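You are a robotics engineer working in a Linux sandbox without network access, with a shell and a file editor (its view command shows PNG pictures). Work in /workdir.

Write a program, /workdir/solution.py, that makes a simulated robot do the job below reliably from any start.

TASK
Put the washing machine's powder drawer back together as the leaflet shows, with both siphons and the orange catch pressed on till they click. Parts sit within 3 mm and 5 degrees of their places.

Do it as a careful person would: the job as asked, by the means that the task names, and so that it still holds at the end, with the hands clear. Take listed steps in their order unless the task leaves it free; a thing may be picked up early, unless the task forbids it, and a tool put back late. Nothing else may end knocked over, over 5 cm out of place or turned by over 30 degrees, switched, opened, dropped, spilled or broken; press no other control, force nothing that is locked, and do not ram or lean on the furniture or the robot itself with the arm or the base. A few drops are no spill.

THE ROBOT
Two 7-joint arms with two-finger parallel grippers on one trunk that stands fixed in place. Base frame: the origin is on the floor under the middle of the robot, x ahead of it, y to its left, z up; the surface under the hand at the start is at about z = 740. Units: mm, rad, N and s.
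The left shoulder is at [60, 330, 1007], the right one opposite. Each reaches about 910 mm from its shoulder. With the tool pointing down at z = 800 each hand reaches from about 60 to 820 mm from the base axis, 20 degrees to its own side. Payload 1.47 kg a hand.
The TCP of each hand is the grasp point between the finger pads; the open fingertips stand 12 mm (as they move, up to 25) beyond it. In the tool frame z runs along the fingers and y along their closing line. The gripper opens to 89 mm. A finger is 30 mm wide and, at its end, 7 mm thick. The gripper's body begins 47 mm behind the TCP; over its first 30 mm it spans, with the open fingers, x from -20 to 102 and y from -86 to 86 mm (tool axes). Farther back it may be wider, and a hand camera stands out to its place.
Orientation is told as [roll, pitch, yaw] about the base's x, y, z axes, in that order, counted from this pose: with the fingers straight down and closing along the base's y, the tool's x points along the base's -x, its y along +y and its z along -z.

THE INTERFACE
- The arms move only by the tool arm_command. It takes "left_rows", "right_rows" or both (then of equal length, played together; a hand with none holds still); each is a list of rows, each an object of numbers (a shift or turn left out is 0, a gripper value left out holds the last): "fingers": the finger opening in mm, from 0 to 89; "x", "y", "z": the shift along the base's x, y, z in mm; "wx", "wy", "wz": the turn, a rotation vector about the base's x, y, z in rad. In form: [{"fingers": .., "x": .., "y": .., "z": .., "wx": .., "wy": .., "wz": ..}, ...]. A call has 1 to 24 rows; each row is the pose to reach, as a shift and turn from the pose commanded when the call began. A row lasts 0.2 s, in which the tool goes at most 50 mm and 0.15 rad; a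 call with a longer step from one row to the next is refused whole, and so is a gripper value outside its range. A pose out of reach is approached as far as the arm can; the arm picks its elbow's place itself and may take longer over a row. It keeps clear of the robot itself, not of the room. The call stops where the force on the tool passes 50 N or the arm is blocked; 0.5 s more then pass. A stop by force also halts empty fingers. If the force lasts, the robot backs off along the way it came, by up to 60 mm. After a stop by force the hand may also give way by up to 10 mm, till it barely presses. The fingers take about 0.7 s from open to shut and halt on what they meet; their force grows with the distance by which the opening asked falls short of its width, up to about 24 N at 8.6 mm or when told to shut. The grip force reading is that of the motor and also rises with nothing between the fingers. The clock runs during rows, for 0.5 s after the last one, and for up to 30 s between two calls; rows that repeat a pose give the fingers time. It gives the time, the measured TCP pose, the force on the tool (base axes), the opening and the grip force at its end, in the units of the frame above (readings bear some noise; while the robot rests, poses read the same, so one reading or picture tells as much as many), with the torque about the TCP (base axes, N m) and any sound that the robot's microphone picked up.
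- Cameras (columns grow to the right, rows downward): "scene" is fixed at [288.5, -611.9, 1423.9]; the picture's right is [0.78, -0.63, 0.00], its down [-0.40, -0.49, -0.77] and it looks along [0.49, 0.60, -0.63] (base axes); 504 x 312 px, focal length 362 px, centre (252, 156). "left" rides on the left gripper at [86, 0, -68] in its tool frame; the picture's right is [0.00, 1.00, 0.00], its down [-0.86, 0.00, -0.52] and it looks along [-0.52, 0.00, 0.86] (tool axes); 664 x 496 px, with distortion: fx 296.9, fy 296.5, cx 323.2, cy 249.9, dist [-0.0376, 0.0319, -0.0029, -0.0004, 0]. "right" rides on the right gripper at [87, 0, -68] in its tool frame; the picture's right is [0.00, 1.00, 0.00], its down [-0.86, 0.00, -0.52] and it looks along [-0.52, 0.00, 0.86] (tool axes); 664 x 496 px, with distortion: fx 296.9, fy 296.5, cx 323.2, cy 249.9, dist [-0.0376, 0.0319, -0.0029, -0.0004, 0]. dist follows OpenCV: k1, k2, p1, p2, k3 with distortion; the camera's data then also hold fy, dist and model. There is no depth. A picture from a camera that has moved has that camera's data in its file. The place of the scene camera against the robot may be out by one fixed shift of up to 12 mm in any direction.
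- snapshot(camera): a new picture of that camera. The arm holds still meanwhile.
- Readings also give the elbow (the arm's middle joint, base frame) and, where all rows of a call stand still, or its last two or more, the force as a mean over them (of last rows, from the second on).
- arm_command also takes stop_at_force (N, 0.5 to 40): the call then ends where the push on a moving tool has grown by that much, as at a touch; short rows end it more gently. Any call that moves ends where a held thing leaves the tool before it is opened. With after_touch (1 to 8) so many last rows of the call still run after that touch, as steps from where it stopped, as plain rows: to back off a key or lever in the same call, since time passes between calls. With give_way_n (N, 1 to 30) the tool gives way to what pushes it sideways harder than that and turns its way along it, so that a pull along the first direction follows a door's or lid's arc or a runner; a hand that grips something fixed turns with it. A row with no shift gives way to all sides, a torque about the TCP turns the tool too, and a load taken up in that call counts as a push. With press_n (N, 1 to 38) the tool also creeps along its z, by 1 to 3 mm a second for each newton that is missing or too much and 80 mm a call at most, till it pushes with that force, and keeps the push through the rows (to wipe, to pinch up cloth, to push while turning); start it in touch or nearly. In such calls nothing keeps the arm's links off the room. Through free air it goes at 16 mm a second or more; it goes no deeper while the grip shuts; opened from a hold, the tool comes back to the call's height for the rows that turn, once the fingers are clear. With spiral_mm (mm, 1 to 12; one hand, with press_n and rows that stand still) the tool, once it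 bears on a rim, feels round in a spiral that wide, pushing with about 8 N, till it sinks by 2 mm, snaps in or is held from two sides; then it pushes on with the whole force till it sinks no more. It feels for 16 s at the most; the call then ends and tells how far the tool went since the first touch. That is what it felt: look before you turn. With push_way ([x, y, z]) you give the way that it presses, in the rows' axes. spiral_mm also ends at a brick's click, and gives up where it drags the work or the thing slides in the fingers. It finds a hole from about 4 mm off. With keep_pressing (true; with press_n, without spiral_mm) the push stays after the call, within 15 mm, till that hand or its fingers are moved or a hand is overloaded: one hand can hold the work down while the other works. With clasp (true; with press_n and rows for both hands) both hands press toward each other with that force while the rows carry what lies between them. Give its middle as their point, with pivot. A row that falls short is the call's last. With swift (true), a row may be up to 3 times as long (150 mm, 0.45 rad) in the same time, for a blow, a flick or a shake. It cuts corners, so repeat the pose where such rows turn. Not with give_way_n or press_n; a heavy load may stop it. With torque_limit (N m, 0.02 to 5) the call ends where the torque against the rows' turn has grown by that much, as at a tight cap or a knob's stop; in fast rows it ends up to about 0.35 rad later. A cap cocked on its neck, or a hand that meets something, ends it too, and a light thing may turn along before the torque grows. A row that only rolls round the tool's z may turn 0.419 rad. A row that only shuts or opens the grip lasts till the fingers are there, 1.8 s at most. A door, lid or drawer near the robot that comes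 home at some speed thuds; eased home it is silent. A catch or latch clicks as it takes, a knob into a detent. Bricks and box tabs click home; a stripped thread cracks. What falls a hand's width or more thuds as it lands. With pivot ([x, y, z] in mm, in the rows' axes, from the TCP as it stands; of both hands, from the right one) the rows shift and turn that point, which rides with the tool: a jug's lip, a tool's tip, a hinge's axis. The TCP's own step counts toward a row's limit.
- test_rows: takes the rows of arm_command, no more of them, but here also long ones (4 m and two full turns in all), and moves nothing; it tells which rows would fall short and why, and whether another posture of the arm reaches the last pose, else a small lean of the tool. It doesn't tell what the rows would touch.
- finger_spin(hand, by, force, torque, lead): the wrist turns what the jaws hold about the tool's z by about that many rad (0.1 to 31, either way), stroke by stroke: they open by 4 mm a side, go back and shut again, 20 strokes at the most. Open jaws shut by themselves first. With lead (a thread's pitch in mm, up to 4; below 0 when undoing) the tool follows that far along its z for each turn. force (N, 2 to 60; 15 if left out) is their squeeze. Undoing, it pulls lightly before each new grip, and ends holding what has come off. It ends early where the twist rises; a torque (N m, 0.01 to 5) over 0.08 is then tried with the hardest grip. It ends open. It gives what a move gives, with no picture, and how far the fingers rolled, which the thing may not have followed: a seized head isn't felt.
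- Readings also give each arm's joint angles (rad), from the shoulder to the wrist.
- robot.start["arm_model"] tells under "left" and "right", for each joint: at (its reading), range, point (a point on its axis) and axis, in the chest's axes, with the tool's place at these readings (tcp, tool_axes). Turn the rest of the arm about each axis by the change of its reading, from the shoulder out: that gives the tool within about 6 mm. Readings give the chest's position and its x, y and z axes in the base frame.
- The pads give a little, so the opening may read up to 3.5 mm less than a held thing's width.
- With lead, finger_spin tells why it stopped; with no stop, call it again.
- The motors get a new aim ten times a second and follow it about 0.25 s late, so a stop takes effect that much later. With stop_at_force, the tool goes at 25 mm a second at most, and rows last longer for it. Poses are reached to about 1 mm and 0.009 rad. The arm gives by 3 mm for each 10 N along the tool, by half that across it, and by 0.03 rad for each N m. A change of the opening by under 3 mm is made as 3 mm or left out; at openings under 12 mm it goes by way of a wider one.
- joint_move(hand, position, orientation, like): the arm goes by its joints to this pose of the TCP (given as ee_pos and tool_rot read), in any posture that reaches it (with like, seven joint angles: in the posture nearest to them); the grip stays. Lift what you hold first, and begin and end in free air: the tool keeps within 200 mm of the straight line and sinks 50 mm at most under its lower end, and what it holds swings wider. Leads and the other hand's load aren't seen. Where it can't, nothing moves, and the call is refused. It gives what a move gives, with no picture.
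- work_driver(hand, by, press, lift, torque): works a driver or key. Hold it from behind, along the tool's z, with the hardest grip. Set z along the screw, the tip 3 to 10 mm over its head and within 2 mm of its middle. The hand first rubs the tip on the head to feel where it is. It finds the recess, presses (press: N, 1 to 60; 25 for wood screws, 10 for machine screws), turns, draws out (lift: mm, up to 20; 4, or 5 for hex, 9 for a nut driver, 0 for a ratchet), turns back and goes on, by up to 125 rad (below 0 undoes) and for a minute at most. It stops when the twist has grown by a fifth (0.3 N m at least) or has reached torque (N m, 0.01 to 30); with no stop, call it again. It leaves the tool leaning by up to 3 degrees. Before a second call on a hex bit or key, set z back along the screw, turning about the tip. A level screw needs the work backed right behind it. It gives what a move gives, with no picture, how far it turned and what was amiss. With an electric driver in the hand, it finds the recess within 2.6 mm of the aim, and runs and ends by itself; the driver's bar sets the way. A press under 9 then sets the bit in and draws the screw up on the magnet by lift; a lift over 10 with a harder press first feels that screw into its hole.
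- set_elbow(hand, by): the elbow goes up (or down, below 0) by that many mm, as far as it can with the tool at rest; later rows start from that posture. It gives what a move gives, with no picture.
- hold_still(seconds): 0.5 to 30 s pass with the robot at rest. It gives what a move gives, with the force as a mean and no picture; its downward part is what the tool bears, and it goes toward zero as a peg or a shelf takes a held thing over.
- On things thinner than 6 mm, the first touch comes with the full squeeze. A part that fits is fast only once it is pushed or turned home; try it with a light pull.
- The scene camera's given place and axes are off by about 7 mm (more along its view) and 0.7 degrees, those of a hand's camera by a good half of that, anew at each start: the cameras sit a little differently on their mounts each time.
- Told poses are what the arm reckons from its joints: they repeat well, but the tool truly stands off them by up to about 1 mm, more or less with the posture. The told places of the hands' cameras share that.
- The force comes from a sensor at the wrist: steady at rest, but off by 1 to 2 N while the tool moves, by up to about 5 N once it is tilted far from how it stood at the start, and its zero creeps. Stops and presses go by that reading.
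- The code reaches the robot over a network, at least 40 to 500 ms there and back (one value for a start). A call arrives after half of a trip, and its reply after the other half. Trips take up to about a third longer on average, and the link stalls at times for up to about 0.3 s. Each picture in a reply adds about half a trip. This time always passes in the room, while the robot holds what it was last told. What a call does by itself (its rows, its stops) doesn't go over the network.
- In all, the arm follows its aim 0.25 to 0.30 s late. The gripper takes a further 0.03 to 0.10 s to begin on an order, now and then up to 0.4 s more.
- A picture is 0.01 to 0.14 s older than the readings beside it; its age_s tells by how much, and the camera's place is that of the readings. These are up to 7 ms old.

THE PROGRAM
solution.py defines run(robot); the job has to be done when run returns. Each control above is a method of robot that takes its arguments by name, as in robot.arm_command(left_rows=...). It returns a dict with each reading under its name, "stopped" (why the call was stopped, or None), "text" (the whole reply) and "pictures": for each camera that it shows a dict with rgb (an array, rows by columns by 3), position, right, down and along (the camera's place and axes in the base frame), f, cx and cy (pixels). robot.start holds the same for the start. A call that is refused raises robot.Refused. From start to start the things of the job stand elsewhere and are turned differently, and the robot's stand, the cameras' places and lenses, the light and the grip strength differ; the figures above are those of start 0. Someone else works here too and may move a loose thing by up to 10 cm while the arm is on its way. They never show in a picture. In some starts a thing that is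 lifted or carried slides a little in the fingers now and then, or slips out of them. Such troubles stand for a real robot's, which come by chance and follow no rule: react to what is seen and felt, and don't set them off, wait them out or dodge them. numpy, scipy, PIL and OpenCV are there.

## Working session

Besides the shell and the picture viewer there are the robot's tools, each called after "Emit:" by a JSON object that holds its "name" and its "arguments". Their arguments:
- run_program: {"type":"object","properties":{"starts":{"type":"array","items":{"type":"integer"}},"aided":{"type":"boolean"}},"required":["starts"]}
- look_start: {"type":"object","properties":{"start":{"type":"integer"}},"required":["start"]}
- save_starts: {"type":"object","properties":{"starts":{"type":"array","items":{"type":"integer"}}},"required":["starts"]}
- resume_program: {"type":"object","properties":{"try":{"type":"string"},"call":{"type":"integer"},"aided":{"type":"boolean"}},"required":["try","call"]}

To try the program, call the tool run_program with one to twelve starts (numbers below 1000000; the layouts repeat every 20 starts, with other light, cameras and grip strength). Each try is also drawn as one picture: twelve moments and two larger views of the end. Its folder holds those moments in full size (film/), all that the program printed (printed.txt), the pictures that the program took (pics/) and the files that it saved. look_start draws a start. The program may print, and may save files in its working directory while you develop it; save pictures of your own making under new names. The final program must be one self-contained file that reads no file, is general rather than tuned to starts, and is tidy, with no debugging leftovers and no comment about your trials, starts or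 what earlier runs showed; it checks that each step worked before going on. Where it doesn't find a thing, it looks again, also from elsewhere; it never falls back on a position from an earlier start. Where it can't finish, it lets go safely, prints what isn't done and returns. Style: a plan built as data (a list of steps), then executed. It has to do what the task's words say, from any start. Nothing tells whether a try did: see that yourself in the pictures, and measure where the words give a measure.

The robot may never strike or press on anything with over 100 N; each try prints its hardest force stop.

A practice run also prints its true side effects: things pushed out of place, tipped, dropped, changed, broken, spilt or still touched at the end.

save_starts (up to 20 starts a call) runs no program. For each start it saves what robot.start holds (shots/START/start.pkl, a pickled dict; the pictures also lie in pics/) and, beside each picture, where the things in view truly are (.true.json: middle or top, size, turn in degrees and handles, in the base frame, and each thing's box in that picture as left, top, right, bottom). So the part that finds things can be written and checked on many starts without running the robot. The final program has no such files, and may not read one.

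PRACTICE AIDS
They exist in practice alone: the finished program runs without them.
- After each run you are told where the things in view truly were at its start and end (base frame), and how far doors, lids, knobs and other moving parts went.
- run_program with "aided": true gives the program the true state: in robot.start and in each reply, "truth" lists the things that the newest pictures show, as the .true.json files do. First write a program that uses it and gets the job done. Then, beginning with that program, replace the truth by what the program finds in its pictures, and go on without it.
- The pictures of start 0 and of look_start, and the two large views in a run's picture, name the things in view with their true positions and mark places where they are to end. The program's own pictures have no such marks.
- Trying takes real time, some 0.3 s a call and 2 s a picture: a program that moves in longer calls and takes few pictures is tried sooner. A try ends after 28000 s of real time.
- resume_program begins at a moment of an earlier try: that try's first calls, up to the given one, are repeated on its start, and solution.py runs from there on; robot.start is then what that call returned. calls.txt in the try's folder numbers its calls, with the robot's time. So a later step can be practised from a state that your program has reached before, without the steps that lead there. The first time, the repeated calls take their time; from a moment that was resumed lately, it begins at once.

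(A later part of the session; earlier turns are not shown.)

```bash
        for to, along, step in ((entry + 2, part.lead, 2), (entry - 9, part.lead, 1.5), (entry - 13, 0, 1.5), (4, 0, 4), (-5, 0, 1)):
            if -5 <= to < height() and hand.move(tool(to, along), step=step, stop_at_force=5):
                break
        for _ in range(2):
            if height() > 4.5:
                hand.move(hand.T, rest=2, press_n=10, spiral_mm=4, push_way=[0, 0, -1])
                if height() <= 4.5:
                    self.regauge(hand, [self.look(hand)])
        return height() <= 4.5

    def press(self, part):
        """Presses a part home with the shut fingertips, and listens for its click."""
        hand, top = self.call(part.centre), self.goal(part) @ shift(z=part.shape.bounds[:, 2].max())
        tools = top @ spin(turns(8)) @ shift(z=tip_depth(0)) @ DOWN
        grips = np.zeros(len(tools), GRIP)
        k = np.argmin(hand.strain(tools) + self.crowding(hand, shift(z=1) @ tools, grips, self.obstacles(part)))
        if not self.travel(hand, shift(z=16) @ tools[k], fingers=0):
            raise Trouble(f"the {part.name} cannot be reached")
        snaps = hand.snaps
        hand.move(shift(z=-3) @ tools[k], step=2, stop_at_force=4)
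        hand.move(hand.T, rest=8, press_n=34, push_way=[0, 0, -1])
        part.clicked = hand.snaps > snaps
        hand.go(shift(z=35) @ tools[k], step=8)

    # ---- the end

    def withdraw(self):
        for hand in self.hands:
            if hand.load:
                self.put_aside(hand)
        for hand in self.hands:
            self.park(hand)


# ---------------------------------------------------------------- the plan


@dataclass
class Step:
    name: str
    action: callable
    attempts: int = 4


def make_plan(job):
    return [
        Step("find the drawer and the trays", job.survey),
        Step("bring the drawer within reach", job.stage, 6),
        *(Step(f"calibrate the {hand.name} camera", partial(job.calibrate, hand)) for hand in job.hands),
        *(Step(f"find the parts on the {tray.name}", partial(job.take_stock, tray)) for tray in job.trays),
        *(Step(f"fit the {part.name}", partial(job.install, part), 10) for part in job.parts),
        Step("take the hands clear", job.withdraw),
    ]


def carry_out(job, step):
    for attempt in range(step.attempts):
        try:
            if attempt:
                job.catch_up()
            step.action()
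            return True
        except (Trouble, job.robot.Refused) as trouble:
            print(f"Trying to {step.name}: {trouble}")
    return False


def run(robot):
    job = Job(robot)
    plan = make_plan(job)
    for number, step in enumerate(plan):
        if not carry_out(job, step):
            carry_out(job, plan[-1])
            print("Not done:", "; ".join(step.name for step in plan[number:]))
            return
    print("The drawer is back together.")
E
python3 - <<'E'
p='/workdir/src/40_parts.py'; s=open(p).read()
s=s.replace('''    failures: list = field(default_factory=list)  # the grips by which it could not be taken
''','')
s=s.replace('''    views: list = field(default_factory=list)  # the latest close views of it
''','''    views: list = field(default_factory=list)     # the latest close views of it
    failures: list = field(default_factory=list)  # the grips by which it could not be taken
''')
open(p,'w').write(s)
E
cat > dev/spy.py <<'E'


# ================================================================ DEV ONLY
import pickle, time, traceback, builtins
LOG=[]; LF=open('log.txt','w'); DEPTH=[0]; S=type('S',(),dict(job=None,robot=None,truth={}))
def note(*a): builtins.print('  '*DEPTH[0]+' '.join(str(x) for x in a),file=LF,flush=True)
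def print(*a): note('PRINT',*a); builtins.print(*[str(x)[:140] for x in a])
def fmt(T): return f"{T[:3,3].round(1)} {np.degrees(turn_of(T)).round(1)}"
class Spy:
    def __init__(s,r): s.r=r; s.start=r.start; s.Refused=r.Refused; s.n=0; s.last=r.start; s.t=0
    def __getattr__(s,k):
        def f(**kw):
            s.n+=1; s.last=r=getattr(s.r,k)(**kw); s.t=r.get('t',s.t)
            for t in r.get('truth') or []: S.truth[t['name']]=t
            for x in r['text'].split('\n'):
                if x.startswith('heard') or 'stopped' in x and 'as was asked' not in x or 'out of reach' in x or 'short' in x or 'spiral_mm' in kw and not x.startswith(('left_','right_','chest','t:','left joints','right joints')): note('!!',s.n,x[:170])
            return r
        return f
def name_of(x):
    if isinstance(x,(Thing,Hand)): return x.name
    if isinstance(x,Way): return f"<{x.action} {x.cost:.0f} {name_of(x.grip)} at {x.target[:3,3].round()}"+(f" next {name_of(x.next_grip)}" if x.next_grip is not None else '')+">"
    if isinstance(x,np.void): return f"grip(w{x['width']:.0f}/{x['opening']:.0f} tip{apply(x['G'],(0,0,tip_depth(x['width']))).round()} z{x['G'][:3,2].round(2)} c{x['cost']:.0f})"
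    if isinstance(x,(int,float,bool,np.bool_)): return str(x)
    if isinstance(x,Sighting): return f"{x.score:.2f}/{x.count}"
    return '.'
def where(t):
    if t.T is None: return '-'
    r=S.truth.get(t.name); s=f"at {t.centre.round()} lean {np.degrees(lean_of(t.T)):.0f} yaw {np.degrees(yaw_of(t.T)):.0f}"
    return s+(f" TRUE err {(t.centre-r['centre']).round()} tilt {r['tilt']} yaw {r['yaw']}" if r else '')
def trace(cls,name,after=None,before=True):
    old=getattr(cls,name)
    def new(self,*a,**k):
        if before: note(f"{name}({', '.join(name_of(x) for x in a)}) call {S.robot.n} t {S.robot.t:.0f} cpu {time.process_time():.0f}")
        DEPTH[0]+=before
        try: r=old(self,*a,**k)
        finally: DEPTH[0]-=before
        if after: after(self,r,*a)
        return r
    setattr(cls,name,new)
for n in 'survey stage calibrate take_stock install locate examine pick_up deliver put_aside set_down hand_over insert press take gauge withdraw inspect nudge'.split():
    if hasattr(Job,n): trace(Job,n)
trace(Job,'calibrate',lambda s,r,h:note('  mount',fmt(h.mount_error),'drawer',fmt(s.drawer.T)),False)
trace(Job,'accept',lambda s,r,t,g,*a:note('accept' if r else 'REJECT',t.name,name_of(g),where(t)),False)
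trace(Job,'berth',lambda s,r:note('berth',fmt(r)),False)
trace(Job,'in_place',lambda s,r,p:norm(p.centre-apply(s.goal(p),p.shape.middle))<25 and note('in_place',r,fmt(shift(*-p.shape.middle)@inv(s.goal(p))@p.T@pose(p.shape.middle))),False)
trace(Job,'lower',lambda s,r,h,p,t:note('lower',r,fmt(inv(s.goal(p))@p.T)),False)
trace(Job,'route',lambda s,r,h,*a:r is None and note('NO ROUTE',h.name,fmt(a[-1]@DOWN)),False)
def _fd(old):
    def new(s,v,k):
        T=s.drawer.T; r=old(s,v,k); note('drawer by',v.hand.name,name_of(r),fmt(inv(T)@r.T)); return r
    return new
Job.follow_drawer=_fd(Job.follow_drawer)
def _rg(old):
    def new(s,h,vs):
        G=h.grip['G'].copy(); S.fits=[]; r=old(s,h,vs); F=shift(z=tip_depth(h.opening)-6); note('regauge',r,S.fits,fmt(inv(F)@inv(h.grip['G'])@G@F)); return r
    return new
Job.regauge=_rg(Job.regauge); S.fits=[]
_fit=fit
def fit(*a,**k):
    r=_fit(*a,**k); S.fits.append(name_of(r)); return r
def _look(s,v,h):
    LOG.append(dict(tag=' '.join(f.name for f in traceback.extract_stack() if f.name not in('new','<module>'))[-70:],hand=h.name,pic=S.robot.last['pictures'][h.name],tool=h.T.copy(),mount_error=h.mount_error.copy(),screens=[(T,x.lo,x.hi) for T,x in v.screens],truth=S.robot.last.get('truth'),
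        things={t.name:t.T for t in [s.drawer,*s.trays,*s.parts,*s.bystanders]},lost=[t.name for t in s.things if t.lost],fitted=[p.name for p in s.parts if p.fitted],call=S.robot.n))
trace(Job,'look',_look,False)
_run=run
def run(robot):
    np.set_printoptions(suppress=True,linewidth=200); S.robot=Spy(robot)
    try: _run(S.robot)
    except Exception as e: note(traceback.format_exc()); builtins.print('CRASH',repr(e)[:100])
    finally: note('END call',S.robot.n,'t',S.robot.t,'cpu',time.process_time(),'pics',len(LOG)); pickle.dump(LOG,open('out.pkl','wb'))
E
cat > build.sh <<'E'
#!/bin/bash
cd /workdir; cat src/[1-7]*.py "$@" > solution.py; python3 -c "import ast;ast.parse(open('solution.py').read())"; wc -l solution.py
E
sed -i "s#src/\[1-4\]\*.py#src/[1-7]*.py#; s#types.SimpleNamespace(lo=s\[1\],hi=s\[2\])#Solid(np.stack([s[1],s[2]],-1))#" dev/lib.py
./build.sh dev/spy.py; python3 dev/t5.py
```

```text
1786 solution.py
powder drawer 4497 0.9 3 best 15.1 2.8 [21.5  0.  32.8] {2.5: 3228, 2.8: 1269}
lane divider 12228 0.4 3 best 12.9 4.0 [ 0.   0.  26.8] {4.0: 7488, 22.6: 636, 43.4: 1320, 59.0: 2784}
liquid gate 12228 0.4 3 best 12.9 4.0 [ 0.   0.  26.8] {4.0: 7488, 22.6: 636, 43.4: 1320, 59.0: 2784}
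softener siphon 96768 0.1 1 best 15.0 21.0 [-0.   0.  20.5] {21.0: 55296, 37.2: 41472}
bleach siphon 96768 0.1 1 best 15.0 21.0 [-0.   0.  20.5] {21.0: 55296, 37.2: 41472}
dosing insert 9976 0.3 11 best 12.1 54.9 [ 0.   0.  22.7] {4.0: 1152, 24.8: 568, 54.9: 4320, 58.4: 3936}
softener lid 5164 0.2 1 best 13.3 63.0 [ 0.   0.  -6.2] {29.0: 256, 63.0: 4908}
release catch 7104 0.2 3 best 12.3 20.1 [ 0.  -0.  -3.5] {13.5: 2784, 20.1: 2400, 24.0: 1920}
drawer front 14488 0.4 3 best 18.4 11.7 [ 4.15  0.   57.8 ] {11.7: 7672, 69.0: 6816}
```

Emit:
{"name": "run_program", "arguments": {"starts": [27], "aided": true}}

```text
start 27: the program ran to its end; ended at 334 s after 168 calls; force stops 0; side effects: none; picture: runs/014_start27/film.png
truly, at the start (base frame, mm): powder drawer middle [557.0, -30.0, 769.0], turned 146.0 degrees; liquid gate middle [639.0, 351.0, 775.0], turned -79.0 degrees; lane divider middle [653.0, 282.0, 775.0], turned -79.0 degrees; dosing insert middle [543.0, -286.0, 776.0], turned -95.0 degrees; softener lid middle [646.0, -304.0, 756.0], turned -95.0 degrees; drawer front middle [588.0, -400.0, 780.0], turned -95.0 degrees; softener siphon middle [666.0, 213.0, 763.0], turned -79.0 degrees; bleach siphon middle [543.0, 322.0, 763.0], turned -79.0 degrees; release catch middle [528.0, 264.0, 751.0], turned -166.0 degrees; teal parts tray middle [594.0, -335.0, 746.0], turned -95.0 degrees; blue parts tray middle [609.0, 273.0, 749.0], turned -79.0 degrees
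truly, at the end (base frame, mm): powder drawer middle [501.0, -33.0, 769.0], turned -90.0 degrees; liquid gate middle [639.0, 351.0, 775.0], turned -79.0 degrees; lane divider middle [653.0, 282.0, 775.0], turned -79.0 degrees; dosing insert middle [543.0, -286.0, 776.0], turned -95.0 degrees; softener lid middle [646.0, -304.0, 756.0], turned -95.0 degrees; drawer front middle [588.0, -400.0, 780.0], turned -95.0 degrees; softener siphon middle [666.0, 213.0, 763.0], turned -79.0 degrees; bleach siphon middle [543.0, 322.0, 763.0], turned -79.0 degrees; release catch middle [528.0, 264.0, 751.0], turned -166.0 degrees; teal parts tray middle [594.0, -335.0, 746.0], turned -95.0 degrees; blue parts tray middle [609.0, 273.0, 749.0], turned -79.0 degrees
Trying to find the drawer and the trays: the teal tray is not to be seen
Trying to find the drawer and the trays: the teal tray is not to be seen
Trying to bring the drawer within reach: the right hand met something on its way to the powder drawer
Trying to bring the drawer within reach: the right hand met something on its way to the powder drawer
Trying to find the parts on the blue tray: the blue tray has been moved
Trying to find the parts on the teal tray: the teal tray has been moved
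Trying to find the parts on the teal tray: the teal tray has been moved
Trying to find the parts on the teal tray: the teal tray is not to be seen
Trying to find the parts on the teal tray: the teal tray has been moved
Not done: find the parts on the teal tray; fit the lane divider; fit the liquid gate; fit the softener siphon; fit the bleach siphon; fit the dosing i
```

```bash
cd /workdir && wc -l src/*.py dev/*.py && cat runs/014_start27/log.txt | head -150
```

```text
   324 src/10_geometry.py
   342 src/20_vision.py
   194 src/30_hand.py
   161 src/40_parts.py
   241 src/50_workplace.py
   155 src/60_choices.py
   299 src/70_job.py
    70 dev/base.py
    14 dev/e1.py
    30 dev/e2.py
    25 dev/e3.py
    10 dev/e4.py
   182 dev/exp2.py
    86 dev/fitgeo.py
    21 dev/g1.py
    30 dev/g2.py
    40 dev/g3.py
   168 dev/insp.py
   166 dev/job1.py
    34 dev/lib.py
    29 dev/pfit.py
    70 dev/spy.py
    13 dev/t1.py
    10 dev/t2.py
    22 dev/t3.py
    12 dev/t4.py
     5 dev/t5.py
     9 dev/view.py
    86 dev/vis.py
  2848 total
survey() call 0 t 0 cpu 0
  REJECT leaflet 0.40/161 -
  accept leaflet 0.94/55 at [236. 197. 875.] lean 28 yaw -90
  accept tub 0.75/398 at [ 912. -489.  783.] lean 0 yaw 89
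  accept powder drawer 0.76/2056 at [555. -34. 766.] lean 0 yaw 146 TRUE err [-2. -4. -3.] tilt 0 yaw 146.0
  accept blue tray 0.54/1352 at [606. 271. 736.] lean 0 yaw -78
  REJECT teal tray 0.42/1580 -
PRINT Trying to find the drawer and the trays: the teal tray is not to be seen
survey() call 12 t 15 cpu 15
  REJECT teal tray 0.44/1557 -
PRINT Trying to find the drawer and the trays: the teal tray is not to be seen
survey() call 22 t 40 cpu 20
  accept teal tray 0.55/193 at [ 588. -354.  732.] lean 0 yaw -5
survey() call 32 t 54 cpu 23
stage() call 42 t 66 cpu 23
  berth [500.  -31.3 740. ] [  0.   0. -90.]
  take(right, powder drawer, grip(w3/37 tip[21.  0. 33.] z[ 0.  0. -1.] c20)) call 43 t 70 cpu 25
PRINT Trying to bring the drawer within reach: the right hand met something on its way to the powder drawer
stage() call 47 t 78 cpu 25
  berth [500.  -31.3 740. ] [  0.   0. -90.]
  take(right, powder drawer, grip(w3/37 tip[39.  0. 33.] z[ 0.  0. -1.] c26)) call 47 t 78 cpu 26
PRINT Trying to bring the drawer within reach: the right hand met something on its way to the powder drawer
stage() call 52 t 84 cpu 26
  berth [500.  -31.3 740. ] [  0.   0. -90.]
  take(right, powder drawer, grip(w2/36 tip[-27.  64.  33.] z[ 0.  0. -1.] c29)) call 52 t 84 cpu 27
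calibrate(left) call 61 t 103 cpu 27
  accept powder drawer 0.67/5182 at [500. -33. 769.] lean 0 yaw -90 TRUE err [-1. -0. -0.] tilt 0 yaw -90.0
  mount [ 0.1 -1.2 -4.9] [-0.2 -0.5  0.4] drawer [499.7 -29.2 739.6] [ -0.   -0.  -90.4]
calibrate(right) call 74 t 134 cpu 28
  accept powder drawer 0.70/5295 at [500. -34. 768.] lean 0 yaw -90 TRUE err [-1. -1. -1.] tilt 0 yaw -90.0
  mount [-3.3 -1.  -1.4] [-0.1  0.1  0. ] drawer [500.4 -29.6 738.8] [ -0.   -0.  -90.2]
take_stock(blue tray) call 87 t 165 cpu 30
  REJECT blue tray 0.42/2168 at [606. 271. 736.] lean 0 yaw -78
PRINT Trying to find the parts on the blue tray: the blue tray has been moved
survey() call 95 t 186 cpu 31
  accept blue tray 0.53/1409 at [607. 275. 746.] lean 0 yaw -79
take_stock(blue tray) call 105 t 197 cpu 35
  accept blue tray 0.57/2170 at [608. 273. 748.] lean 0 yaw -79
  accept liquid gate 0.72/571 at [639. 350. 775.] lean 0 yaw 101 TRUE err [-0. -1. -0.] tilt 0 yaw -79.0
  accept softener siphon 0.70/411 at [665. 213. 763.] lean 0 yaw 133 TRUE err [-1. -0. -0.] tilt 0 yaw -79.0
  accept bleach siphon 0.71/410 at [542. 322. 762.] lean 0 yaw -123 TRUE err [-1. -0. -1.] tilt 0 yaw -79.0
  accept release catch 0.75/432 at [527. 264. 751.] lean 0 yaw 13 TRUE err [-1. -0. -0.] tilt 0 yaw -166.0
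  accept lane divider 0.71/612 at [652. 282. 775.] lean 0 yaw 101 TRUE err [-1. -0. -0.] tilt 0 yaw -79.0
take_stock(teal tray) call 113 t 221 cpu 41
  REJECT teal tray 0.25/2413 at [ 588. -354.  732.] lean 0 yaw -5
PRINT Trying to find the parts on the teal tray: the teal tray has been moved
survey() call 121 t 246 cpu 42
  accept teal tray 0.46/1634 at [ 593. -338.  741.] lean 0 yaw -95
take_stock(teal tray) call 131 t 259 cpu 47
  REJECT teal tray 0.39/2422 at [ 593. -338.  741.] lean 0 yaw -95
PRINT Trying to find the parts on the teal tray: the teal tray has been moved
survey() call 139 t 281 cpu 47
  REJECT teal tray 0.42/1579 at [ 593. -338.  741.] lean 0 yaw -95
PRINT Trying to find the parts on the teal tray: the teal tray is not to be seen
survey() call 149 t 292 cpu 52
  accept teal tray 0.54/362 at [ 589. -346.  736.] lean 0 yaw -5
take_stock(teal tray) call 159 t 306 cpu 56
  REJECT teal tray 0.30/2389 at [ 589. -346.  736.] lean 0 yaw -5
PRINT Trying to find the parts on the teal tray: the teal tray has been moved
withdraw() call 167 t 329 cpu 57
PRINT Not done: find the parts on the teal tray; fit the lane divider; fit the liquid gate; fit the softener siphon; fit the bleach siphon; fit the dosing insert; fit the softener lid; fit the release catch; fit the drawer front; take the hands clear
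END call 168 t 334.2 cpu 57.163648662 pics 60
```

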